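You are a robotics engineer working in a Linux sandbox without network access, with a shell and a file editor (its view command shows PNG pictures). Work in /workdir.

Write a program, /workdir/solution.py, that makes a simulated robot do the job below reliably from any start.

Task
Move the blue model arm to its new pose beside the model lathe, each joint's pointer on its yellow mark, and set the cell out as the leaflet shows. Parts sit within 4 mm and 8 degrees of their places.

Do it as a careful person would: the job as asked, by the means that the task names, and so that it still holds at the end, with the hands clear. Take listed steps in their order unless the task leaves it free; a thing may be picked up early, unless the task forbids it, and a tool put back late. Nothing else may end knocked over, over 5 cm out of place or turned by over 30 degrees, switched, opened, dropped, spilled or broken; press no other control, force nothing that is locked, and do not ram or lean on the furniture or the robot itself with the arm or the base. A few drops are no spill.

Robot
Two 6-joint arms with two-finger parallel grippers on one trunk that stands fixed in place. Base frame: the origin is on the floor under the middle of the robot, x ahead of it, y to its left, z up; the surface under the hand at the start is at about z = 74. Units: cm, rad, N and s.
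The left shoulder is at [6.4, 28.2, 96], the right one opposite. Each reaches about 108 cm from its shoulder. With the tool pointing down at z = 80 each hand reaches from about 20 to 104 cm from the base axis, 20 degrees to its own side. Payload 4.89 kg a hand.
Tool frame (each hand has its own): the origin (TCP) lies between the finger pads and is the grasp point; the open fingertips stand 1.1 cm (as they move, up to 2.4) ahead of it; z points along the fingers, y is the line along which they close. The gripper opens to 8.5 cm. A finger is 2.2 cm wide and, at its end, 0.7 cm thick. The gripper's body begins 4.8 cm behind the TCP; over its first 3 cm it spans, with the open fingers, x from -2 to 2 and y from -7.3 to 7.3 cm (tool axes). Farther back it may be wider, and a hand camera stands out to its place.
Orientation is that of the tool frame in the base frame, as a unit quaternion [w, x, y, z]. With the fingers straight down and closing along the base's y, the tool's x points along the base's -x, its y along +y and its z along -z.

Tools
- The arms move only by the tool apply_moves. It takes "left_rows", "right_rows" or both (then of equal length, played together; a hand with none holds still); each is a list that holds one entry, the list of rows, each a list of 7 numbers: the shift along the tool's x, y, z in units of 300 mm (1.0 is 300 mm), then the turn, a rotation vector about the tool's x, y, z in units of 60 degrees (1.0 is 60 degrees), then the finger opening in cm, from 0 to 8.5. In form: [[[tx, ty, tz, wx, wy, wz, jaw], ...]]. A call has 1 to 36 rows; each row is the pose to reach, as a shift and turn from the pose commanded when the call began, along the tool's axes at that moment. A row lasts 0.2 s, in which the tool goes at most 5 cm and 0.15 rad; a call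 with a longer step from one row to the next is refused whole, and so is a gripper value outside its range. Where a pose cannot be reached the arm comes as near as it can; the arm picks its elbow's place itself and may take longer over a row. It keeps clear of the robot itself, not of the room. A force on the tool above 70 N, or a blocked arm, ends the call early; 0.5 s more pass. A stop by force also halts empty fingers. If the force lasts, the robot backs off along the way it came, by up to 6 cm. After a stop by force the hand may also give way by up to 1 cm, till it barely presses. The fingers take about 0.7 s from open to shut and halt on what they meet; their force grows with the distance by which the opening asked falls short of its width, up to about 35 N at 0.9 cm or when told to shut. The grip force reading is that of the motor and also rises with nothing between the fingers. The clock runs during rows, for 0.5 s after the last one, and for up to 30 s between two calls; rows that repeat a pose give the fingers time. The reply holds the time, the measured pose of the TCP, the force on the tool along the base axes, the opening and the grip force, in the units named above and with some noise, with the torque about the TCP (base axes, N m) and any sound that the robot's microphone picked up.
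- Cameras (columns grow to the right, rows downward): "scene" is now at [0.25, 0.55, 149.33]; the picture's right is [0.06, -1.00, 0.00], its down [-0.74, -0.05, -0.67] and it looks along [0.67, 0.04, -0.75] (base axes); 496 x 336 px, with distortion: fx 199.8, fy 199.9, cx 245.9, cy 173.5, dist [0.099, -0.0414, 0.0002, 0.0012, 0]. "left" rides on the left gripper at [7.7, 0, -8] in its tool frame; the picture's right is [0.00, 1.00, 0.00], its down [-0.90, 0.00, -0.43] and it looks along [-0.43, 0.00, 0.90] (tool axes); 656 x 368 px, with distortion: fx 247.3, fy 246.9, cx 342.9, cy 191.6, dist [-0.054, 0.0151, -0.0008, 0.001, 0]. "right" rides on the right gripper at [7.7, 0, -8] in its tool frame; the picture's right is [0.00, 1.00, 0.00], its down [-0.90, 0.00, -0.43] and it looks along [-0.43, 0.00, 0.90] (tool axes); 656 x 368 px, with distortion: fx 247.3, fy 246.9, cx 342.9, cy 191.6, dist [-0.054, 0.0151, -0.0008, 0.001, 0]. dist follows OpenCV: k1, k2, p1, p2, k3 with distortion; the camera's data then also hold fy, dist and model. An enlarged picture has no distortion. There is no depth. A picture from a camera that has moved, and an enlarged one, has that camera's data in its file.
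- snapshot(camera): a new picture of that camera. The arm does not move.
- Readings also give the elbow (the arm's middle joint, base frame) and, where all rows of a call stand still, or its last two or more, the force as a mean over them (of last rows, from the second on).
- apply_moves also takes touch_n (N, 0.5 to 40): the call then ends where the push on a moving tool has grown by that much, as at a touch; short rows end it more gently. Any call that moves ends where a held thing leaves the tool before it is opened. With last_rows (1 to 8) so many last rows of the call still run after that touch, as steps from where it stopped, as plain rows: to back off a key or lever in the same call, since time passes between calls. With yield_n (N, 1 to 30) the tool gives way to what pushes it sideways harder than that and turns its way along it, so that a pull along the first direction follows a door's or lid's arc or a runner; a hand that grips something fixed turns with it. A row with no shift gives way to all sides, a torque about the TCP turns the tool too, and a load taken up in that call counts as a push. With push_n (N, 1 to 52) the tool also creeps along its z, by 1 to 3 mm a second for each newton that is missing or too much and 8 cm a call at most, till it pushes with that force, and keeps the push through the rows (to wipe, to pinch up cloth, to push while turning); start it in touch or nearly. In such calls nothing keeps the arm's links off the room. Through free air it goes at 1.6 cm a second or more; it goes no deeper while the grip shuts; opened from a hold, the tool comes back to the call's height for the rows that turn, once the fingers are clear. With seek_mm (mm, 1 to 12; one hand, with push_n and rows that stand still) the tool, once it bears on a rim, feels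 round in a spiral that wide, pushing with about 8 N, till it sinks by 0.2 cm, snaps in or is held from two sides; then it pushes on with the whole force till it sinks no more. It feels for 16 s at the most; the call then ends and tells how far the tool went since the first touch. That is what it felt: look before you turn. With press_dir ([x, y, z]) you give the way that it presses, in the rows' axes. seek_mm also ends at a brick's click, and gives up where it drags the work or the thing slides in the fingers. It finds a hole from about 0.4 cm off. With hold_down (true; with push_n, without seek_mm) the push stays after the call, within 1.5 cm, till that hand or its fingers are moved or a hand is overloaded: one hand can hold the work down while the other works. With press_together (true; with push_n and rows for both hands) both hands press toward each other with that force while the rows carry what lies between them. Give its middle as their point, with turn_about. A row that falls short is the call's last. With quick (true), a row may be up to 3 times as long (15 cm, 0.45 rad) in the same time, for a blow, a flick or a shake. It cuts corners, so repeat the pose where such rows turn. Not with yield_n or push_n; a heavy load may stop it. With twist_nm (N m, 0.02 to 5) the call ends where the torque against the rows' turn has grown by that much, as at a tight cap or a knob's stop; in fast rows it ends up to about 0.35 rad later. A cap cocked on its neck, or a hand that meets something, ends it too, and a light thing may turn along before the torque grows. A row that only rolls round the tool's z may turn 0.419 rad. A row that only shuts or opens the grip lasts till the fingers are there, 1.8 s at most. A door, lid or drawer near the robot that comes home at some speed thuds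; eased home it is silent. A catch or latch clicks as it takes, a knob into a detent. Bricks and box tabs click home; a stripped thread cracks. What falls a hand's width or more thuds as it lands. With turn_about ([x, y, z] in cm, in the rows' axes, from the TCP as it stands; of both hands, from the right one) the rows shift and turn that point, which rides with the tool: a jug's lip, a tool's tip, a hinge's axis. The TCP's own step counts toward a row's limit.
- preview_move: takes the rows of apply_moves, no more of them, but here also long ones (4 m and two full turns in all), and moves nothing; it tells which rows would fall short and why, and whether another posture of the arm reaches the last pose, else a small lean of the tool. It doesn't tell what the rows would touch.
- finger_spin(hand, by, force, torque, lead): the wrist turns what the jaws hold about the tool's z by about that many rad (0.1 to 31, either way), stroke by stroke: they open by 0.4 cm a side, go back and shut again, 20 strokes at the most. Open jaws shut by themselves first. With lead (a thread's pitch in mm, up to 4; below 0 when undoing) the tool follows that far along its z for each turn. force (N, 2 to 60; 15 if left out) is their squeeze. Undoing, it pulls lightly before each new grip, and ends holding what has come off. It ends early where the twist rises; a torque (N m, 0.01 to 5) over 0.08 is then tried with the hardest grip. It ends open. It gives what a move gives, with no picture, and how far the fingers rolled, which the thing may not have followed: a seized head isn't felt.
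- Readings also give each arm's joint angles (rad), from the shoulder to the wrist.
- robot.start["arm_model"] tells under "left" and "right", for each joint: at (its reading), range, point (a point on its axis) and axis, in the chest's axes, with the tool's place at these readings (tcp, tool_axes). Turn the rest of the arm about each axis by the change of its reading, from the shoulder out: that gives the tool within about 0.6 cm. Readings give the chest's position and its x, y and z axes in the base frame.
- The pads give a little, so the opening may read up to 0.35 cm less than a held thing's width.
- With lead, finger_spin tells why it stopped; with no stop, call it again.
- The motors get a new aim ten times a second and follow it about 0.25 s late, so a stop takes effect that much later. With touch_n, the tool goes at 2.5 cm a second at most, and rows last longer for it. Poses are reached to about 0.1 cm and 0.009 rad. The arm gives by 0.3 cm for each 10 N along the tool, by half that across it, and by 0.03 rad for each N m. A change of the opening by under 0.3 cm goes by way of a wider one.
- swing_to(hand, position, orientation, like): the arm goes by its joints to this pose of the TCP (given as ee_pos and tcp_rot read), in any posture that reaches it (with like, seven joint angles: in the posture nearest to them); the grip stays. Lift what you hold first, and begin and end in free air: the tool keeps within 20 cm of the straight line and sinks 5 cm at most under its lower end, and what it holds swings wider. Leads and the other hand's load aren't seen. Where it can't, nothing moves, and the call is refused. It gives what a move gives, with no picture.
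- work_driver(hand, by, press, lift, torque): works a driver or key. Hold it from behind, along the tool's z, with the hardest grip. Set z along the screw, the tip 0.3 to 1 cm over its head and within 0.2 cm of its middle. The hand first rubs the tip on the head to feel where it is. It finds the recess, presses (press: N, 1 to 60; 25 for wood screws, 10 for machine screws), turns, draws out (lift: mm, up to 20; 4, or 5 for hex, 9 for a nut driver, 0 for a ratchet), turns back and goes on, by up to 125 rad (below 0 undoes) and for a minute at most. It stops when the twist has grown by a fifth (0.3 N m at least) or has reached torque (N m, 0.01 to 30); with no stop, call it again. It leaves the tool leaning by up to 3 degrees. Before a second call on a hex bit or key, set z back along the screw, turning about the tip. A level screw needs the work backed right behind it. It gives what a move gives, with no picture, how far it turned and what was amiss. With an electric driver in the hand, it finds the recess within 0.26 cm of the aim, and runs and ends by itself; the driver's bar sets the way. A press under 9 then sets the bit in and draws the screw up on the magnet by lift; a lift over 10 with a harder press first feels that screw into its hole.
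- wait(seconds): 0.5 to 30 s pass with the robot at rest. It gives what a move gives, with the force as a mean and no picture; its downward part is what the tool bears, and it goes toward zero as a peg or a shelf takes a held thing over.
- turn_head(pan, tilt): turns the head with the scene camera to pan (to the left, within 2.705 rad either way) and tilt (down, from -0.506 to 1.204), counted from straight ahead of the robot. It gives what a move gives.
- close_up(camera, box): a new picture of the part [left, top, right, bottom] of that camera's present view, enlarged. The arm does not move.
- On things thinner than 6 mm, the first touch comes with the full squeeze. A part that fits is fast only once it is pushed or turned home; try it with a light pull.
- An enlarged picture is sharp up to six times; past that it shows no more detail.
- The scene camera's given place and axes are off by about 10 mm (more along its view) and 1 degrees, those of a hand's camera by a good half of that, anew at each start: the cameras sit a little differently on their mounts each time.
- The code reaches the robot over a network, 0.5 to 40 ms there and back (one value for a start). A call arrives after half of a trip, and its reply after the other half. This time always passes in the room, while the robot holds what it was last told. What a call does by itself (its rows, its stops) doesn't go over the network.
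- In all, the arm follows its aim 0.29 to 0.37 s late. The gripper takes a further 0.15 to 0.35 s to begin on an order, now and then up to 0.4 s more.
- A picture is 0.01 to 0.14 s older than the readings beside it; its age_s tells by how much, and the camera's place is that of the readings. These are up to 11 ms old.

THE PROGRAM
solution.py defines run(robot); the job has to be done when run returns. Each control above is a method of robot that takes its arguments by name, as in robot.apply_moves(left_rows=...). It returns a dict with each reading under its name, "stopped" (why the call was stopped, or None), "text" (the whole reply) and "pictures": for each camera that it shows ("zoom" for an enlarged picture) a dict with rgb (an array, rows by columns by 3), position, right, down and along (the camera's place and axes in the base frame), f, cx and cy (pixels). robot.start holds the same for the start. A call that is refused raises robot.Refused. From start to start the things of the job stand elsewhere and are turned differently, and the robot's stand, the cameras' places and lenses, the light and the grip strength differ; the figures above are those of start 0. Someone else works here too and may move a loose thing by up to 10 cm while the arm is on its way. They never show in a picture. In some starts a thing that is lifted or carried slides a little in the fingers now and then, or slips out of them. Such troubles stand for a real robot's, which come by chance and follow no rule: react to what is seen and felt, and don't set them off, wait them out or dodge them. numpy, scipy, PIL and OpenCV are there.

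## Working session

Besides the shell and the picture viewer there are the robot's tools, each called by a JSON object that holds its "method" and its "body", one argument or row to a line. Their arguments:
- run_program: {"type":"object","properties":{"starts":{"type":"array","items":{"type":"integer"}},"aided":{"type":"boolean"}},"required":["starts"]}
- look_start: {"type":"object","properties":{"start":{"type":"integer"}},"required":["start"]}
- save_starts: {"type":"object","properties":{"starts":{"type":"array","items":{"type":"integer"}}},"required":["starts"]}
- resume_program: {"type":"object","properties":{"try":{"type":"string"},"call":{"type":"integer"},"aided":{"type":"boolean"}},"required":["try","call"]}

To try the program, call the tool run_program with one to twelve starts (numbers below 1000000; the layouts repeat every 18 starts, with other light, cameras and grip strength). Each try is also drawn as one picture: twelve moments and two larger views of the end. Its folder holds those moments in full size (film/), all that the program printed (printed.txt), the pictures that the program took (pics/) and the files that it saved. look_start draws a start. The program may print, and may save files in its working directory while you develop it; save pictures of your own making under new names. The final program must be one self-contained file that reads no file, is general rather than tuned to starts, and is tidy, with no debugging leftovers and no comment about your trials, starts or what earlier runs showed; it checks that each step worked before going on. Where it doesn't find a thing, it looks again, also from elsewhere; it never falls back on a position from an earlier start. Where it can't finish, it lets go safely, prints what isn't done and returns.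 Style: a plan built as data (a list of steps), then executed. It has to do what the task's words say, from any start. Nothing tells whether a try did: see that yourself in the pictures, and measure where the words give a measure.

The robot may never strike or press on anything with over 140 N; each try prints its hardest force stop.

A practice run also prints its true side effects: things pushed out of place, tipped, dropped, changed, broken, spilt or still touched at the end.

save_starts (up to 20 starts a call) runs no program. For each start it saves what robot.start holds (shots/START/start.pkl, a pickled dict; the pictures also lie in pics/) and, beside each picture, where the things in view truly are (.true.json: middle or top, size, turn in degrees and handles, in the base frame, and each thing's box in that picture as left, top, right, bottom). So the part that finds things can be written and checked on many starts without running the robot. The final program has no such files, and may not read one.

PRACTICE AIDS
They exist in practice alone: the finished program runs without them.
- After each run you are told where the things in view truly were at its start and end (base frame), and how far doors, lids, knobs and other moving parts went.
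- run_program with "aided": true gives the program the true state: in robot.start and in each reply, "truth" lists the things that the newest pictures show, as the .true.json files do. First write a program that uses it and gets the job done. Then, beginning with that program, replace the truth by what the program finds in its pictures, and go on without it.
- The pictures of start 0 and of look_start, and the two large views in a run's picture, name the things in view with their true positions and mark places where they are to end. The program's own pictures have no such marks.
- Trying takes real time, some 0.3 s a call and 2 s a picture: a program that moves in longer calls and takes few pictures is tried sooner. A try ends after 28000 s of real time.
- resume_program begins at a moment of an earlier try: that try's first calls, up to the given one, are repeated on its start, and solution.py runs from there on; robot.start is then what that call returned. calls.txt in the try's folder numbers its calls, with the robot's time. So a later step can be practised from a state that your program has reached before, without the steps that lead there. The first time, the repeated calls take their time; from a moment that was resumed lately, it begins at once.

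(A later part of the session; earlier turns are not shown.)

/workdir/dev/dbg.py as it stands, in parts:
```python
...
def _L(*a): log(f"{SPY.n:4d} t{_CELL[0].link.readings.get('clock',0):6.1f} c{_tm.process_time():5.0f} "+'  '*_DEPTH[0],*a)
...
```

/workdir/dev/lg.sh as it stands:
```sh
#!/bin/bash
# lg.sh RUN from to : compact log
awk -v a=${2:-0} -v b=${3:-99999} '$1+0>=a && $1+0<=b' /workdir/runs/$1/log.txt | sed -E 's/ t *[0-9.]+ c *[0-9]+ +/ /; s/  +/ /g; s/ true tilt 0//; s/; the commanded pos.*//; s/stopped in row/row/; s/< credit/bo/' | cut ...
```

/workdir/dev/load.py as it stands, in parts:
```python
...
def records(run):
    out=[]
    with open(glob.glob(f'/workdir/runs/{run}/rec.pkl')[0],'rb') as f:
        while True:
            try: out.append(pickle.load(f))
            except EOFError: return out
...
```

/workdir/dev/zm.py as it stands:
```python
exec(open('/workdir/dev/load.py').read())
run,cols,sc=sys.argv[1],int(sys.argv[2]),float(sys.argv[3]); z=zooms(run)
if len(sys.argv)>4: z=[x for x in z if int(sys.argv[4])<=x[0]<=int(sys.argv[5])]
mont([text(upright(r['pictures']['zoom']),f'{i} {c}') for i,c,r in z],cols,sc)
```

{"method": "run_program", "body": {
  "starts": [0,2,3,4],
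  "aided": true
}}

```text
start 0: the program ran to its end; ended at 657 s after 222 calls; force stops 0; side effects: none; picture: runs/016_start0/film.png
truly, at the start (base frame, cm): model plinth middle [51.5, -25.1, 75.6], turned 116.0 degrees; model station middle [55.7, -38.9, 77.9], turned -74.0 degrees; model drilling machine middle [65.9, -25.5, 82.2], turned 112.0 degrees; model magazine middle [81.8, 33.2, 77.5], turned 146.0 degrees; model fence middle [59.6, 35.9, 79.0], turned -88.0 degrees; model fence middle [66.1, 45.2, 79.0], turned -111.0 degrees; blue model arm middle [58.7, 17.3, 76.3], turned -83.0 degrees; model forearm middle [58.6, 18.5, 87.9], turned to 60.0 degrees (shut -75.0, open 60.0); model upper arm middle [58.3, 20.6, 86.9], turned to -30.0 degrees (shut -60.0, open 75.0); model wrist middle [59.3, 12.8, 84.0], turned to 15.0 degrees (shut -90.0, open 90.0); model turret middle [58.7, 17.3, 80.3], turned to 0.0 degrees (shut -165.0, open 165.0)
truly, at the end (base frame, cm): model plinth middle [55.5, -2.5, 76.8], turned -90.0 degrees; model station middle [55.7, -38.9, 77.9], turned -74.0 degrees; model drilling machine middle [65.9, -25.5, 82.2], turned 112.0 degrees; model magazine middle [81.8, 33.2, 77.5], turned 146.0 degrees; model fence middle [59.6, 35.9, 79.0], turned -88.0 degrees; model fence middle [66.1, 45.2, 79.0], turned -111.0 degrees; blue model arm middle [55.6, -2.5, 78.5], turned -90.0 degrees
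truly, parts that move: model forearm turns from -75 (shut) to 60 (open) degrees: 60 at the start, 14.6 to 60 on the way, 15.6 at the end; model upper arm turns from -60 (shut) to 75 (open) degrees: -30 at the start, -30.1 to 31.2 on the way, 30.4 at the end; model wrist turns from -90 (shut) to 90 (open) degrees: 15 at the start, -45.9 to 15.1 on the way, -44.8 at the end; model turret turns from -165 (shut) to 165 (open) degrees: 0 at the start, -0.7 to 134.7 on the way, 134.7 at the end
set the plinth on its pegs: the plinth is no longer in the fingers as it was; they are 3.5 cm apart
set the arm on the plinth: the left hand has no way back to rest
set the arm on the plinth: the left hand has no way to the arm
set the arm on the plinth: the left hand has no way to the arm
set the arm on the plinth: the left hand has no way to the arm
set the arm on the plinth: the left hand has no way to the arm
set the arm on the plinth: the left hand has no way to the arm
set the arm on the plinth: the left hand has no way to the arm
Not done: set the arm on the plinth; read the yellow marks; turn the shoulder and the elbow to their marks; turn the wrist to its mark; swing the arm to the lathe; let go of the arm; set the station on its pegs; set the drill on its pegs; set the magazine on its pegs; set the right fence on its pegs; set the left fence on its pegs; look the cell over

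start 2: the program ran to its end; ended at 577 s after 210 calls; force stops 0; side effects: none; picture: runs/016_start2/film.png
truly, at the start (base frame, cm): model plinth middle [73.5, -37.5, 75.6], turned 132.0 degrees; model station middle [61.2, -47.4, 77.9], turned 22.0 degrees; model drilling machine middle [89.0, -46.3, 82.2], turned 41.0 degrees; model magazine middle [90.1, 21.2, 77.5], turned -66.0 degrees; model fence middle [80.7, 17.5, 79.0], turned -109.0 degrees; model fence middle [70.4, 30.9, 79.0], turned -106.0 degrees; blue model arm middle [71.0, -5.8, 76.3], turned 117.0 degrees; model wrist middle [68.9, -1.7, 84.0], turned to 15.0 degrees (shut -90.0, open 90.0); model forearm middle [71.5, -6.8, 87.9], turned to 60.0 degrees (shut -75.0, open 60.0); model upper arm middle [72.5, -8.7, 86.9], turned to -30.0 degrees (shut -60.0, open 75.0); model turret middle [71.0, -5.8, 80.3], turned to 0.0 degrees (shut -165.0, open 165.0)
truly, at the end (base frame, cm): model plinth middle [65.5, -17.5, 76.8], turned -90.0 degrees; model station middle [61.2, -47.4, 77.9], turned 22.0 degrees; model drilling machine middle [89.0, -46.3, 82.2], turned 41.0 degrees; model magazine middle [90.1, 21.2, 77.5], turned -66.0 degrees; model fence middle [80.7, 17.5, 79.0], turned -109.0 degrees; model fence middle [70.4, 30.9, 79.0], turned -106.0 degrees; blue model arm middle [65.6, -17.5, 78.5], turned -90.0 degrees
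truly, parts that move: model wrist turns from -90 (shut) to 90 (open) degrees: 15 at the start, 15 to 15.2 on the way, 15.2 at the end; model forearm turns from -75 (shut) to 60 (open) degrees: 60 at the start, 60 to 60 on the way, 60 at the end; model upper arm turns from -60 (shut) to 75 (open) degrees: -30 at the start, -39.9 to -28.4 on the way, -39.9 at the end; model turret turns from -165 (shut) to 165 (open) degrees: 0 at the start, -2.8 to 0.7 on the way, -2.5 at the end
set the plinth on its pegs: the right hand was stopped on its way
turn the shoulder and the elbow to their marks: the hand has no room to move the arm
turn the shoulder and the elbow to their marks: the hand has no room to move the arm
turn the shoulder and the elbow to their marks: the hand has no room to move the arm
turn the shoulder and the elbow to their marks: the hand has no room to move the arm
turn the shoulder and the elbow to their marks: the hand has no room to move the arm
turn the shoulder and the elbow to their marks: the hand has no room to move the arm
turn the shoulder and the elbow to their marks: the hand has no room to move the arm
turn the shoulder and the elbow to their marks: the hand has no room to move the arm
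Not done: turn the shoulder and the elbow to their marks; turn the wrist to its mark; swing the arm to the lathe; let go of the arm; set the station on its pegs; set the drill on its pegs; set the magazine on its pegs; set the right fence on its pegs; set the left fence on its pegs; look the cell over

start 3: the program crashed; ended at 469 s after 168 calls; force stops 0; side effects: none; picture: runs/016_start3/film.png
truly, at the start (base frame, cm): model plinth middle [56.3, -18.6, 75.6], turned -24.0 degrees; model station middle [62.0, -29.7, 77.9], turned -102.0 degrees; model drilling machine middle [73.0, -24.3, 82.2], turned 16.0 degrees; model magazine middle [50.9, 44.2, 77.5], turned 36.0 degrees; model fence middle [55.4, 37.4, 79.0], turned -95.0 degrees; model fence middle [73.4, 48.6, 79.0], turned -58.0 degrees; blue model arm middle [78.1, 37.7, 75.1], turned -146.0 degrees; model wrist middle [74.5, 35.2, 82.9], turned to 15.3 degrees (shut -90.0, open 90.0); model forearm middle [79.3, 38.4, 86.7], turned to 60.0 degrees (shut -75.0, open 60.0); model upper arm middle [81.0, 39.6, 85.6], turned to -32.0 degrees (shut -60.0, open 75.0); model turret middle [78.1, 37.7, 79.1], turned to -0.0 degrees (shut -165.0, open 165.0)
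truly, at the end (base frame, cm): model plinth middle [55.5, 2.5, 76.8], turned -90.0 degrees; model station middle [62.0, -29.7, 77.9], turned -102.0 degrees; model drilling machine middle [73.0, -24.3, 82.2], turned 16.0 degrees; model magazine middle [50.9, 44.2, 77.5], turned 36.0 degrees; model fence middle [55.4, 37.4, 79.0], turned -95.0 degrees; model fence middle [73.4, 48.6, 79.0], turned -58.0 degrees; blue model arm middle [55.5, 2.6, 78.5], turned -89.0 degrees; model forearm middle [61.6, 8.7, 89.1], turned to 15.2 degrees (shut -75.0, open 60.0); model wrist middle [65.6, 12.6, 85.7], turned to -44.8 degrees (shut -90.0, open 90.0); model upper arm middle [57.8, 4.9, 89.1], turned to 30.1 degrees (shut -60.0, open 75.0); model turret middle [55.5, 2.6, 82.5], turned to 134.4 degrees (shut -165.0, open 165.0); model leaflet middle [95.9, 10.0, 98.3], turned -90.0 degrees
truly, parts that move: model wrist turns from -90 (shut) to 90 (open) degrees: 15.3 at the start, -45.7 to 15.3 on the way, -44.8 at the end; model forearm turns from -75 (shut) to 60 (open) degrees: 60 at the start, 15 to 60 on the way, 15.2 at the end; model upper arm turns from -60 (shut) to 75 (open) degrees: -32 at the start, -32.3 to 30.7 on the way, 30.1 at the end; model turret turns from -165 (shut) to 165 (open) degrees: -0 at the start, -0.8 to 134.4 on the way, 134.4 at the end
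swing the arm to the lathe: a close look does not show the arm where it should be
find the parts: the right hand has no way back to rest
find the parts: the right hand has no way back to rest
find the parts: the right hand has no way back to rest
find the parts: the right hand has no way back to rest
find the parts: the right hand has no way back to rest
find the parts: the right hand has no way back to rest
find the parts: the right hand has no way back to rest
find the parts: the right hand has no way back to rest
find the parts: the right hand has no way back to rest
find the parts: the right hand has no way back to rest
find the parts: the right hand has no way back to rest
find the parts: the right hand has no way back to rest
Not done: find the parts; set the plinth on its pegs; set the arm on the plinth; read the yellow marks; turn the shoulder and the elbow to their marks; turn the wrist to its mark; swing the arm to the lathe; let go of the arm; set the station on its pegs; set the drill on its pegs; set the magazine on its pegs; set the right fence on its pegs; set the left fence on its pegs; look the cell over
Traceback (most recent call last):
  File "solution.py", line 1820, in run
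    try: _run(spy)
         ~~~~^^^^^
  File "solution.py", line 1799, in run
    try: _run0(robot)
         ~~~~~^^^^^^^
  File "solution.py", line 1704, in run
    cell.park(*cell.hands)
    ~~~~~~~~~^^^^^^^^^^^^^
  File "solution.py", line 1085, in park
    raise Trouble(f"the {hand.side} hand has no way back to rest")
<run_path>.Trouble: the right hand has no way back to rest

start 4: the program ran to its end; ended at 961 s after 314 calls; force stops 0; side effects: none; picture: runs/016_start4/film.png
truly, at the start (base frame, cm): model plinth middle [53.0, -28.0, 75.6], turned 136.0 degrees; model station middle [50.2, -40.7, 77.9], turned -1.0 degrees; model drilling machine middle [73.7, -33.0, 82.2], turned -156.0 degrees; model magazine middle [56.5, 41.6, 77.5], turned -6.0 degrees; model fence middle [76.2, 28.9, 79.0], turned -103.0 degrees; model fence middle [57.6, 29.3, 79.0], turned -96.0 degrees; blue model arm middle [55.8, 9.5, 76.3], turned 157.0 degrees; model forearm middle [56.9, 9.1, 87.9], turned to 60.0 degrees (shut -75.0, open 60.0); model upper arm middle [58.9, 8.2, 86.9], turned to -30.0 degrees (shut -60.0, open 75.0); model wrist middle [51.6, 11.3, 84.0], turned to 15.0 degrees (shut -90.0, open 90.0); model turret middle [55.8, 9.5, 80.3], turned to 0.0 degrees (shut -165.0, open 165.0)
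truly, at the end (base frame, cm): model plinth middle [55.5, -7.5, 76.8], turned -90.0 degrees; model station middle [61.5, -15.0, 79.1], turned -90.0 degrees; model drilling machine middle [72.8, -16.5, 83.4], turned -90.0 degrees; model magazine middle [53.5, 2.0, 78.7], turned -90.0 degrees; model fence middle [76.2, 28.9, 79.0], turned -103.0 degrees; model fence middle [57.6, 29.3, 79.0], turned -96.0 degrees; blue model arm middle [55.5, -7.5, 78.5], turned -91.0 degrees
truly, parts that move: model forearm turns from -75 (shut) to 60 (open) degrees: 60 at the start, 14.6 to 60 on the way, 15.4 at the end; model upper arm turns from -60 (shut) to 75 (open) degrees: -30 at the start, -30.1 to 31.5 on the way, 30.4 at the end; model wrist turns from -90 (shut) to 90 (open) degrees: 15 at the start, -48 to 15.1 on the way, -44.8 at the end; model turret turns from -165 (shut) to 165 (open) degrees: 0 at the start, -0.2 to 135.8 on the way, 135.4 at the end
set the plinth on its pegs: the hand's camera does not show the plinth where it was
set the plinth on its pegs: the right hand was stopped on its way
set the right fence on its pegs: the right hand has no way to the second fence
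set the right fence on its pegs: the right hand has no way to the second fence
set the right fence on its pegs: the right hand has no way to the second fence
set the right fence on its pegs: the right hand has no way to the second fence
set the right fence on its pegs: the right hand has no way to the second fence
set the right fence on its pegs: the right hand has no way to the second fence
set the right fence on its pegs: the right hand has no way to the second fence
set the right fence on its pegs: the right hand has no way to the second fence
Not done: set the right fence on its pegs; set the left fence on its pegs; look the cell over
```

```bash
cd /workdir; cat >> dev/dbg.py <<'EOF'
import builtins as _bi
_TR=[]
def print(*a):
    _L('PRINT',*a); s=' '.join(map(str,a))
    if s.startswith(('Not done','The cell')): _bi.print(len(_TR),'troubles;',s[:50])
    else: _TR.append(s)
EOF
W=170 dev/lg.sh 016_start0 36 75 | grep -v ' bo True' | head -44; echo; W=170 dev/lg.sh 016_start0 190 215 | grep -v ' bo True' | head -24
```

```text
 36 < next_carry [plinth right g6 to [ 7.5 -8.5 0. ] 0 cost -3.0]
 36 > perform [plinth right g6 to [ 7.5 -8.5 0. ] 0 cost -3.0]
 36 > grip right plinth
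 40 < track plinth [ 30.18 -12.41 -1.2 ] yaw -154.1 lean 0.0 ERR [ 0.09 -0.04 0. -0.19]
 42 send right 9 {'touch_n': 12} True miss [-0.04 -0.08 -0.08] 0.2 F [0.4 0.2 0. ] gap 7.63 
 43 < track plinth [ 30.15 -12.43 -1.2 ] yaw -154.2 lean 0.0 ERR [ 0.08 -0.01 0. -0.25]
 44 < grip gap 5.61
 45 < track plinth [ 30.14 -12.44 -1.2 ] yaw -154.1 lean 0.0 ERR [ 0.07 -0. 0. -0.1 ]
 46 send right 10 {} True miss [ 0. -0.09 -0.15] 0.1 F [ 0.1 -0.2 -2.2] gap 5.61 
 46 > follow_load right
 47 < track plinth [ 30.23 -12.37 2. ] yaw -154.1 lean 0.0 ERR [ 0.14 -0.09 -0.1 -0.1 ]
 48 send right 21 {} True miss [-0.05 0.07 -0.06] 0.2 F [ 0.6 -0.1 -2. ] gap 5.61 
 49 send right 24 {} True miss [ 0.02 -0.38 0.66] 1.7 F [ -7.8 -14.3 18.3] gap 3.52 
 49 > follow_load right
 49 TROUBLE in follow_load the plinth is no longer in the fingers as it was; they are 3.5 cm apart
 49 > let_go
 50 send right 10 {'touch_n': 6} False miss [ 0.06 -0.41 4.48] 1.7 F [ 0.6 -1.5 -0.7] gap 3.52 row 3 (right hand): the force on the tool changed by as much as was asked
 50 > release right
 52 === STEP find the parts
 52 > find_missing
 59 === STEP set the plinth on its pegs
 59 > set_out plinth (7.5, -8.5, 0)
 59 > review
 61 < next_carry [plinth right g3 to [ 7.5 -8.5 0. ] 0 cost -2.6]
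 61 > perform [plinth right g3 to [ 7.5 -8.5 0. ] 0 cost -2.6]
 61 > grip right plinth
 65 < track plinth [10.19 -8.05 0.27] yaw -15.4 lean 9.2 ERR [-0.13 0.15 0.27 0.59] true tilt 9
 67 send right 9 {'touch_n': 12} True miss [0.07 0.03 0.21] 0.2 F [-0.2 0.4 0.4] gap 7.70 
 68 < track plinth [10.22 -8.05 0.33] yaw -15.4 lean 9.2 ERR [-0.13 0.12 0.33 0.51] true tilt 9
 69 send right 6 {} True miss [ 0.07 -0.11 0.21] 0.4 F [-4.2 -7.2 4. ] gap 5.59 
 69 < grip gap 5.59
 70 < track plinth [10.2 -8.03 0.33] yaw -15.1 lean 9.2 ERR [-0.1 0.14 0.33 -0.18] true tilt 9
 71 send right 9 {} True miss [0.03 0.04 0.1 ] 0.2 F [ 0.2 -0.3 -1. ] gap 5.59 
 71 > follow_load right
 72 < track plinth [10.04 -8.06 2.91] yaw -15.2 lean 9.0 ERR [-0.14 0.2 0.31 -0.22] true tilt 9
 73 send right 9 {} True miss [-0.09 0.11 0. ] 0.4 F [ 0.6 0.1 -1.3] gap 5.59 
 73 > follow_load right
 74 < track plinth [ 7.4 -8.58 2.2 ] yaw -0.2 lean 0.4 ERR [0.14 0.04 0. 0.73] true tilt 1
 74 > set_down right
 75 send right 5 {} True miss [-0.02 0.11 -0.03] 0.3 F [ 0.4 0. -1.4] gap 5.59 

 190 send right 12 {'touch_n': 12} True miss [ 0.02 -0.13 0.03] 0.2 F [-0.2 0.4 0.2] gap 4.02 
 191 < track arm [ 7.51 -8.36 2.13] yaw -0.0 lean 0.0 [ 0.01 31.47 15.3 -44.48] ERR [ 0.06 0.03 -0.07 -0.04] trueJ [ -0. 31.2 15.5 -44.8]
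 192 < grip gap 1.58
 192 > lead right
 193 send right 18 {'touch_n': 40} True miss [-0.02 -0.04 0.02] 0.2 F [-1.5 -0.8 3. ] gap 1.58 heard: click, click
 194 send right 28 {'touch_n': 40} True miss [-0.03 -0.08 0.04] 0.5 F [ 1.5 -0.1 0.7] gap 1.58 heard: click, click, click, click
 195 send right 31 {'touch_n': 40} True miss [0.02 0.03 0. ] 0.4 F [-1.1 1.3 2. ] gap 1.58 heard: click, click, click, click
 196 send right 17 {'touch_n': 40} True miss [ 0.07 0.02 -0.02] 0.2 F [ 0.2 1. -0.7] gap 1.58 heard: click, click
 197 send right 9 {'touch_n': 40} True miss [ 0.11 -0.01 -0.04] 0.4 F [-0.9 1.1 -0.4] gap 1.58 heard: click
 197 > release right
 199 > examine right arm
 205 < examine arm [ 7.47 -8.47 2.2 ] yaw -135.6 lean 0.0 [270. 30.18 15.34 -44.69] ERR [ -0.05 0.07 0. -135.6 ] trueJ [134.7 30.4 15.6 -44.8] seated None doubtful False
 205 === STEP set the arm on the plinth
 205 > set_out arm (7.5, -8.5, 2.2)
 205 > review
 205 TROUBLE in review the left hand has no way back to rest
 205 > let_go
 205 > release left
 207 === STEP set the arm on the plinth
 207 > set_out arm (7.5, -8.5, 2.2)
 207 > review
 211 < next_carry [arm left g85 to [ 7.5 -8.5 2.2] 0 cost -0.6]
 211 > perform [arm left g85 to [ 7.5 -8.5 2.2] 0 cost -0.6]
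 211 > grip left arm
```

```bash
cd /workdir; python3 - <<'EOF'
exec(open('/workdir/dev/load.py').read())
for run,ns in (('016_start0',range(48,52)),):
    rec=records(run)
    for n in ns: print(n,rec[n][2]['text'][:700].replace('\n',' | '))
EOF
python3 dev/zm.py 016_start0 3 0.7 47 68; W=170 dev/lg.sh 016_start2 36 60 | grep -v ' bo True' | head -30;  W=170 dev/lg.sh 016_start4 36 90 | grep -v ' bo True' | head -50
```

```text
48 clock: 148.6 | left_ee_pos: [33.98, 46.84, 109.95] | left_tcp_rot: [-0.002, -0.002, 1.0, -0.001] | left_force: [0.6, 0.1, -0.1] | left_moment: [-0.06, -0.01, 0.04] | left_finger_gap: 8.53 | left_grasp_force: 0.1 | left_joint angles: [-0.661, -0.599, 0.0, 2.091, 1.489, 1.573, -0.658] | left_elbow: [-12.24, 26.68, 131.16] | right_ee_pos: [53.54, -7.72, 79.65] | right_tcp_rot: [0.0, -0.111, 0.994, -0.002] | right_force: [0.6, -0.1, -2.0] | right_moment: [0.06, -0.01, 0.03] | right_finger_gap: 5.61 | right_grasp_force: 34.8 | right_joint angles: [0.394, 0.513, 0.0, 1.894, 2.407, 1.574, 0.175] | right_elbow: [24.57, -33.37, 132.96] | right joints allow a turn about the tool's z of: [2.793, -3.142] | chest position: [0.01, 0.01, 95.
49 clock: 154.1 | left_ee_pos: [33.92, 46.8, 109.98] | left_tcp_rot: [-0.002, -0.002, 1.0, -0.001] | left_force: [0.2, -0.2, -0.5] | left_mean force: [-0.06, 0.2, -0.08] | left_moment: [0.04, -0.02, 0.03] | left_finger_gap: 8.53 | left_grasp_force: 0.1 | left_joint angles: [-0.661, -0.599, 0.0, 2.091, 1.489, 1.573, -0.658] | left_elbow: [-12.24, 26.68, 131.16] | right_ee_pos: [55.61, -2.82, 80.4] | right_tcp_rot: [-0.012, -0.702, 0.712, -0.004] | right_force: [-7.8, -14.3, 18.3] | right_mean force: [-8.18, -14.69, 18.19] | right_moment: [-0.52, 0.54, -0.36] | right_finger_gap: 3.52 | right_grasp_force: 34.1 | right_joint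 angles: [0.461, 0.588, 0.0, 1.726, 2.292, 1.585, -1.094] | right_elbow: [26.76, -30.57, 131.65] | right joints a
50 clock: 155.2 | left_ee_pos: [33.98, 46.83, 109.95] | left_tcp_rot: [-0.002, -0.002, 1.0, -0.001] | left_force: [-0.3, -0.3, -0.6] | left_moment: [0.02, 0.02, 0.0] | left_finger_gap: 8.53 | left_grasp_force: 0.1 | left_joint angles: [-0.661, -0.599, 0.0, 2.091, 1.489, 1.573, -0.658] | left_elbow: [-12.24, 26.68, 131.16] | right_ee_pos: [55.65, -2.85, 80.32] | right_tcp_rot: [-0.012, -0.702, 0.712, -0.004] | right_force: [0.6, -1.5, -0.7] | right_moment: [-0.01, 0.0, -0.07] | right_finger_gap: 3.52 | right_grasp_force: 34.9 | right_joint angles: [0.461, 0.588, 0.0, 1.728, 2.297, 1.585, -1.094] | right_elbow: [26.76, -30.57, 131.65] | right joints allow a turn about the tool's z of: [4.014, -1.92] | chest position: [0.02, 0.01, 9
51 clock: 157.7 | left_ee_pos: [33.97, 46.83, 109.95] | left_tcp_rot: [-0.002, -0.002, 1.0, -0.001] | left_force: [-0.4, 0.7, -1.0] | left_mean force: [0.09, 0.19, 0.0] | left_moment: [-0.03, -0.02, 0.0] | left_finger_gap: 8.53 | left_grasp_force: 0.2 | left_joint angles: [-0.661, -0.599, 0.0, 2.091, 1.489, 1.573, -0.658] | left_elbow: [-12.24, 26.68, 131.16] | right_ee_pos: [55.64, -2.83, 80.34] | right_tcp_rot: [-0.012, -0.701, 0.713, -0.004] | right_force: [0.3, -0.1, -0.2] | right_mean force: [-0.05, -0.02, 0.06] | right_moment: [-0.02, 0.0, 0.0] | right_finger_gap: 7.7 | right_grasp_force: 0.0 | right_joint angles: [0.461, 0.588, 0.0, 1.728, 2.295, 1.585, -1.093] | right_elbow: [26.76, -30.57, 131.65] | right joints allow a tu
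 36 < next_carry [plinth right g3 to [ 7.5 -8.5 0. ] -0 cost -3.1]
 36 > perform [plinth right g3 to [ 7.5 -8.5 0. ] -0 cost -3.1]
 36 > grip right plinth
 40 < track plinth [27.44 -0.45 -1.2 ] yaw -138.5 lean 0.0 ERR [ 0. 0.01 0. -0.51]
 42 send right 9 {'touch_n': 12} True miss [ 0.05 0.04 -0.02] 0.3 F [1.3 0.8 0.5] gap 7.65 
 43 < track plinth [27.43 -0.45 -1.2 ] yaw -138.5 lean 0.0 ERR [ 0. 0.01 0. -0.53]
 44 < grip gap 5.59
 45 < track plinth [27.5 -0.42 -1.2 ] yaw -138.6 lean 0.0 ERR [ 0.03 -0.05 0. -0.6 ]
 46 send right 10 {} True miss [ 0.04 0.13 -0.04] 0.3 F [-0.6 -0.2 -1.4] gap 5.59 
 46 > follow_load right
 47 < track plinth [27.4 -0.46 2.12] yaw -138.5 lean 0.1 ERR [-0.01 -0.05 -0.08 -0.55]
 48 send right 19 {} True miss [ 0.14 -0.1 0. ] 0.3 F [ 0.4 0.3 -0.5] gap 5.59 
 49 send right 22 {} False miss [ 0.24 -0.31 0.05] 2.4 F [-0.4 -0.1 -1.3] gap 0.01 row 19 (right hand): the held thing left the tool
 49 TROUBLE in perform the right hand was stopped on its way
 49 > let_go
 49 > release right
 51 === STEP find the parts
 51 > find_missing
 58 === STEP set the plinth on its pegs
 58 > set_out plinth (7.5, -8.5, 0)
 58 > review
 60 < next_carry [plinth right g3 to [ 7.5 -8.5 0. ] -0 cost -3.3]
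 60 > perform [plinth right g3 to [ 7.5 -8.5 0. ] -0 cost -3.3]
 60 > grip right plinth
 36 < next_carry [plinth left g3 to [ 7.5 -8.5 0. ] 0 cost -3.1]
 36 > perform [plinth left g3 to [ 7.5 -8.5 0. ] 0 cost -3.1]
 36 > grip left plinth
 40 bo False sup 0.06 n 159 fill [-66.75 33.62]
 40 bo False sup 0.08 n 140 fill [-65.23 33.05]
 40 bo False sup 0.04 n 105 fill [-12.5 21.09]
 40 < track None
 40 TROUBLE in grip the hand's camera does not show the plinth where it was
 40 > let_go
 40 === STEP find the parts
 40 > find_missing
 48 === STEP set the plinth on its pegs
 48 > set_out plinth (7.5, -8.5, 0)
 48 > review
 50 < next_carry [plinth right g3 to [ 7.5 -8.5 0. ] 0 cost -3.1]
 50 > perform [plinth right g3 to [ 7.5 -8.5 0. ] 0 cost -3.1]
 50 > grip right plinth
 54 < track plinth [31.17 -5.45 -1.2 ] yaw -134.4 lean 0.0 ERR [ 0.05 -0.06 0. -0.47]
 56 send right 9 {'touch_n': 12} True miss [0.05 0.04 0.04] 0.2 F [-0.6 0.2 -0.3] gap 7.59 
 57 < track plinth [31.2 -5.44 -1.2 ] yaw -134.5 lean 0.0 ERR [ 0.05 -0.09 0. -0.49]
 58 < grip gap 5.57
 59 < track plinth [31.24 -5.4 -1.2 ] yaw -134.5 lean 0.0 ERR [-0.01 -0.13 0. -0.49]
 60 send right 10 {} True miss [ 0.04 -0.04 -0.02] 0.2 F [-0.1 0. -0.8] gap 5.57 
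 60 > follow_load right
 61 < track plinth [31.33 -5.42 2.12] yaw -134.5 lean 0.2 ERR [-0.02 -0.12 0.02 -0.49]
 62 send right 18 {} False miss [ 0.34 -2.8 -0.01] 15.5 F [-0.1 0.1 0.1] gap 0.00 row 15 (right hand): the held thing left the tool
 62 TROUBLE in perform the right hand was stopped on its way
 62 > let_go
 62 > release right
 64 === STEP find the parts
 64 > find_missing
 71 === STEP set the plinth on its pegs
 71 > set_out plinth (7.5, -8.5, 0)
 71 > review
 73 < next_carry [plinth left g3 to [ 7.5 -8.5 0. ] 0 cost -3.1]
 73 > perform [plinth left g3 to [ 7.5 -8.5 0. ] 0 cost -3.1]
 73 > grip left plinth
 77 < track plinth [26.26 -6.36 -1.2 ] yaw -112.6 lean 0.0 ERR [ 0.04 -0.05 0. 0.37]
 79 send left 9 {'touch_n': 12} True miss [ 0.06 -0.06 0. ] 0.2 F [ 0.7 1.1 -0.1] gap 7.64 
 80 < track plinth [26.26 -6.31 -1.2 ] yaw -112.6 lean 0.0 ERR [ 0.09 -0.05 0. 0.37]
 81 < grip gap 5.59
 82 < track plinth [26.28 -6.29 -1.2 ] yaw -112.5 lean 0.0 ERR [ 0. -0.07 0. 0.5 ]
 83 send left 10 {} True miss [ 0.05 -0.01 0.07] 0.2 F [ 0. 0.5 -0.9] gap 5.59 
 83 > follow_load left
 84 < track plinth [26.27 -6.26 2.2 ] yaw -112.5 lean 0.3 ERR [ 0.04 -0.07 -0.1 0.47]
 85 send left 33 {} True miss [0.07 0. 0.04] 0.2 F [ 0.4 -0.2 -1.8] gap 5.59 
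 85 > follow_load left
 86 < track plinth [ 7.5 -8.43 2.23] yaw -0.0 lean 0.2 ERR [ 0.08 0.01 -0.07 -0.05]
 86 > set_down left
 87 send left 5 {} True miss [0.06 0.01 0.04] 0.2 F [ 0.3 0.5 -1.9] gap 5.59 
```

View /tmp/m.png

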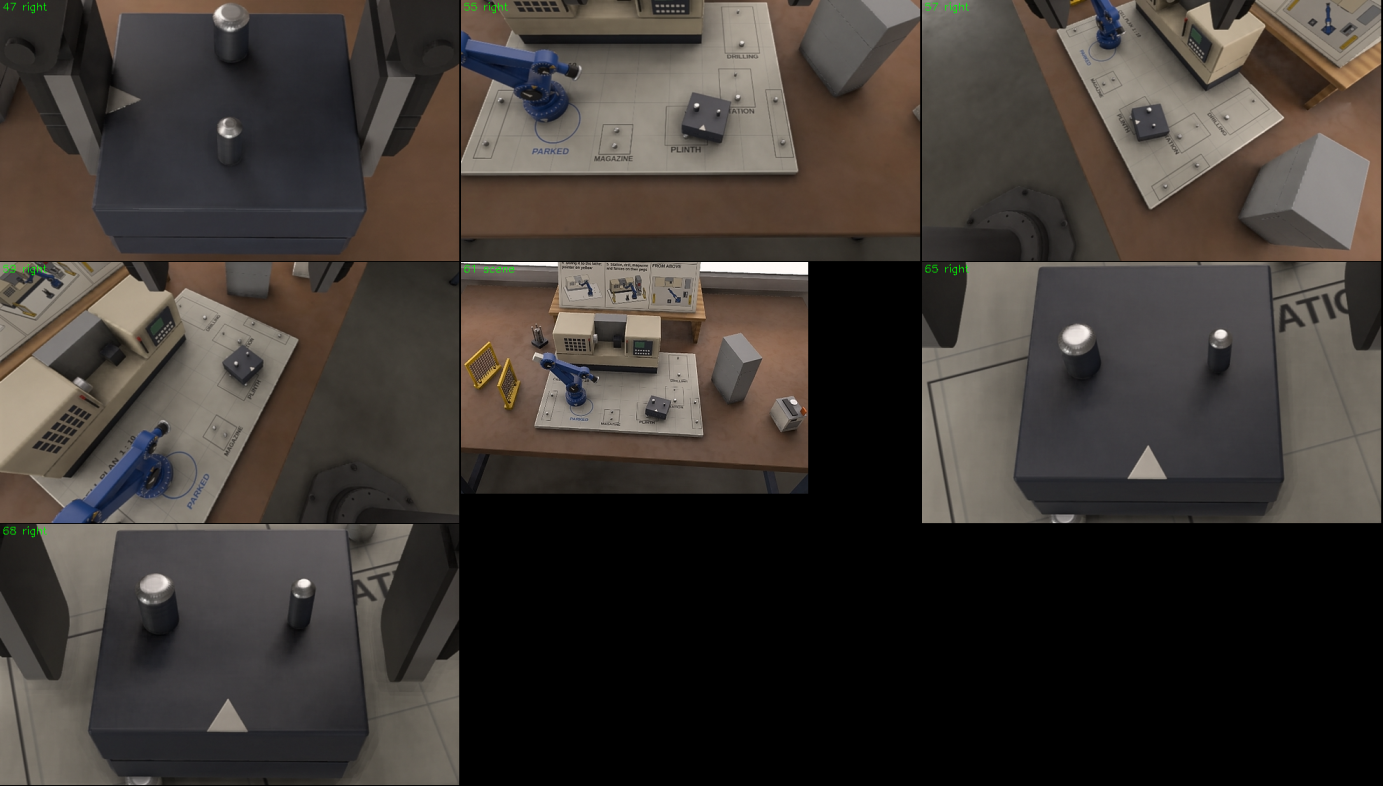

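```bash
cd /workdir; W=190 dev/lg.sh 016_start2 76 135 | grep -v ' bo True' | grep -E 'track|send|examine|TROUBLE|joint_path|best_lead|next_carry' | head -32; echo; W=190 dev/lg.sh 016_start3 150 170 | head -24; python3 dev/zm.py 016_start3 2 0.8 150 168
```

```text
 76 send right 5 {'push_n': 10, 'seek_mm': 4} True miss [ 0.1 0.11 -0.71] 1.1 F [-5.3 -6. 7.5] gap 5.60 
 78 > examine right plinth
 84 < examine plinth [ 7.4 -8.45 0. ] yaw -0.4 lean 0.0 ERR [-0. 0.05 0. -0.41] seated (7.5, -8.5, 0) doubtful False
 87 > examine right arm
 91 < examine arm [-4.27 -2.99 0. ] yaw -152.8 lean 0.0 [ 0. -29.99 59.95 15.01] ERR [-0.04 0.02 0. 0.14] trueJ [ 0. -30. 60. 15.] seated None doubtful True
 92 < next_carry [arm right g0 to [ 7.5 -8.5 2.2] -0 cost -3.1]
 96 < track arm [-4.3 -2.96 0. ] yaw -152.9 lean 0.0 [ 0. -29.99 59.95 15.01] ERR [-0. 0.05 0. 0.06] trueJ [ 0. -30. 60. 15.]
 98 send right 17 {'touch_n': 12} True miss [ 0.01 0.03 -0.04] 0.3 F [-0.7 -0.4 -0.1] gap 4.19 
 99 < track arm [-4.29 -2.97 0. ] yaw -153.1 lean 0.0 [ 0. -29.99 59.95 15.01] ERR [-0.01 0.04 0. -0.12] trueJ [ 0. -30. 60. 15.]
 101 < track arm [-4.28 -2.95 0. ] yaw -152.2 lean 0.0 [ 0. -29.99 59.95 15.01] ERR [0.01 0.03 0. 0.82] trueJ [ 0.7 -30. 60. 15. ]
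 102 send right 8 {} True miss [-0.15 0.06 0.02] 0.2 F [ 0.7 0.2 -3.8] gap 2.07 
 103 < track arm [-4.31 -3.11 2.24] yaw -152.1 lean 0.1 [ 0. -29.99 59.95 15.01] ERR [-0.05 0.06 0.04 0.87] trueJ [ 0.6 -30. 60. 15.1]
 104 send right 21 {} True miss [0.05 0.05 0.03] 0.1 F [ 0.8 0.1 -5.1] gap 2.07 
 105 send right 24 {} True miss [0.07 0.03 0.04] 0.3 F [ 0.3 1.1 -4.7] gap 2.07 
 106 < track arm [ 7.15 -8.46 3.94] yaw -0.4 lean 3.6 [ 0. -29.99 59.95 15.01] ERR [-0. -0.6 0.14 0.64] true tilt 7 trueJ [ 0.4 -30.1 60. 15.1]
 107 send right 6 {} True miss [ 0.09 -0. 0.13] 0.1 F [ 0.2 0. -5.1] gap 2.07 
 108 send right 8 {'touch_n': 8} False miss [ 0.1 -0. 1.22] 0.2 F [ 0.1 0.3 -4.5] gap 2.07 row 5 (right hand): the force on the tool changed by as much as was asked
 109 send right 5 {'push_n': 10, 'seek_mm': 4} True miss [ 0.11 0.23 -1.77] 3.0 F [2. 0. 2.9] gap 2.07 
 111 > examine right arm
 117 < examine arm [ 7.46 -8.44 2.2 ] yaw 0.0 lean 0.0 [ -2.85 -39.25 59.8 15.03] ERR [-0.09 -0.01 0. -0.01] trueJ [ -2.8 -39.7 60. 15.1] seated (7.5, -8.5, 2.2) doubtful False

 153 bo True sup 0.82 n 125 fill [62.7 47.85]
 153 < track arm [ 7.43 -8.35 2.16] yaw 0.0 lean 0.0 [ 0.25 30.42 15.68 -44.09] ERR [ 0.07 -0.02 -0.04 -0.99] trueJ [ -0.1 30.6 15.5 -44.8]
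 155 send right 12 {'touch_n': 12} True miss [-0.03 -0.02 -0.08] 0.2 F [ 0.4 -0.8 0.6] gap 4.03 
 156 bo True sup 0.82 n 121 fill [51.31 68. ]
 156 < track arm [ 7.43 -8.36 2.11] yaw 0.0 lean 0.0 [ 0.27 30.53 15.46 -43.42] ERR [ 0.06 -0.02 -0.09 -0.99] trueJ [ -0.1 30.6 15.5 -44.8]
 157 < grip gap 1.58
 157 > lead right
 158 send right 18 {'touch_n': 40} True miss [-0.03 -0.02 -0.03] 0.1 F [ 0.5 -1.1 1.2] gap 1.58 heard: click, click
 159 send right 28 {'touch_n': 40} True miss [ 0.01 -0.02 0.01] 0.2 F [-0.7 -1.2 0.1] gap 1.58 heard: click, click, click, click
 160 send right 31 {'touch_n': 40} True miss [ 0.01 -0.02 0.01] 0.1 F [0.5 1.1 0.6] gap 1.58 heard: click, click, click, click
 161 send right 17 {'touch_n': 40} True miss [-0.01 -0.01 0.07] 0.1 F [0.4 0.4 2. ] gap 1.58 heard: click, click
 162 send right 9 {'touch_n': 40} True miss [-0.01 -0. -0. ] 0.3 F [ 1.4 0.9 -0.2] gap 1.58 heard: click
 162 > release right
 164 > examine right arm
 164 TROUBLE in examine a close look does not show the arm where it should be
 164 > let_go
 164 > release left
 166 === STEP find the parts
 166 > find_missing
 166 TROUBLE in find_missing the right hand has no way back to rest
 166 > let_go
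 166 === STEP find the parts
 166 > find_missing
 166 TROUBLE in find_missing the right hand has no way back to rest
```

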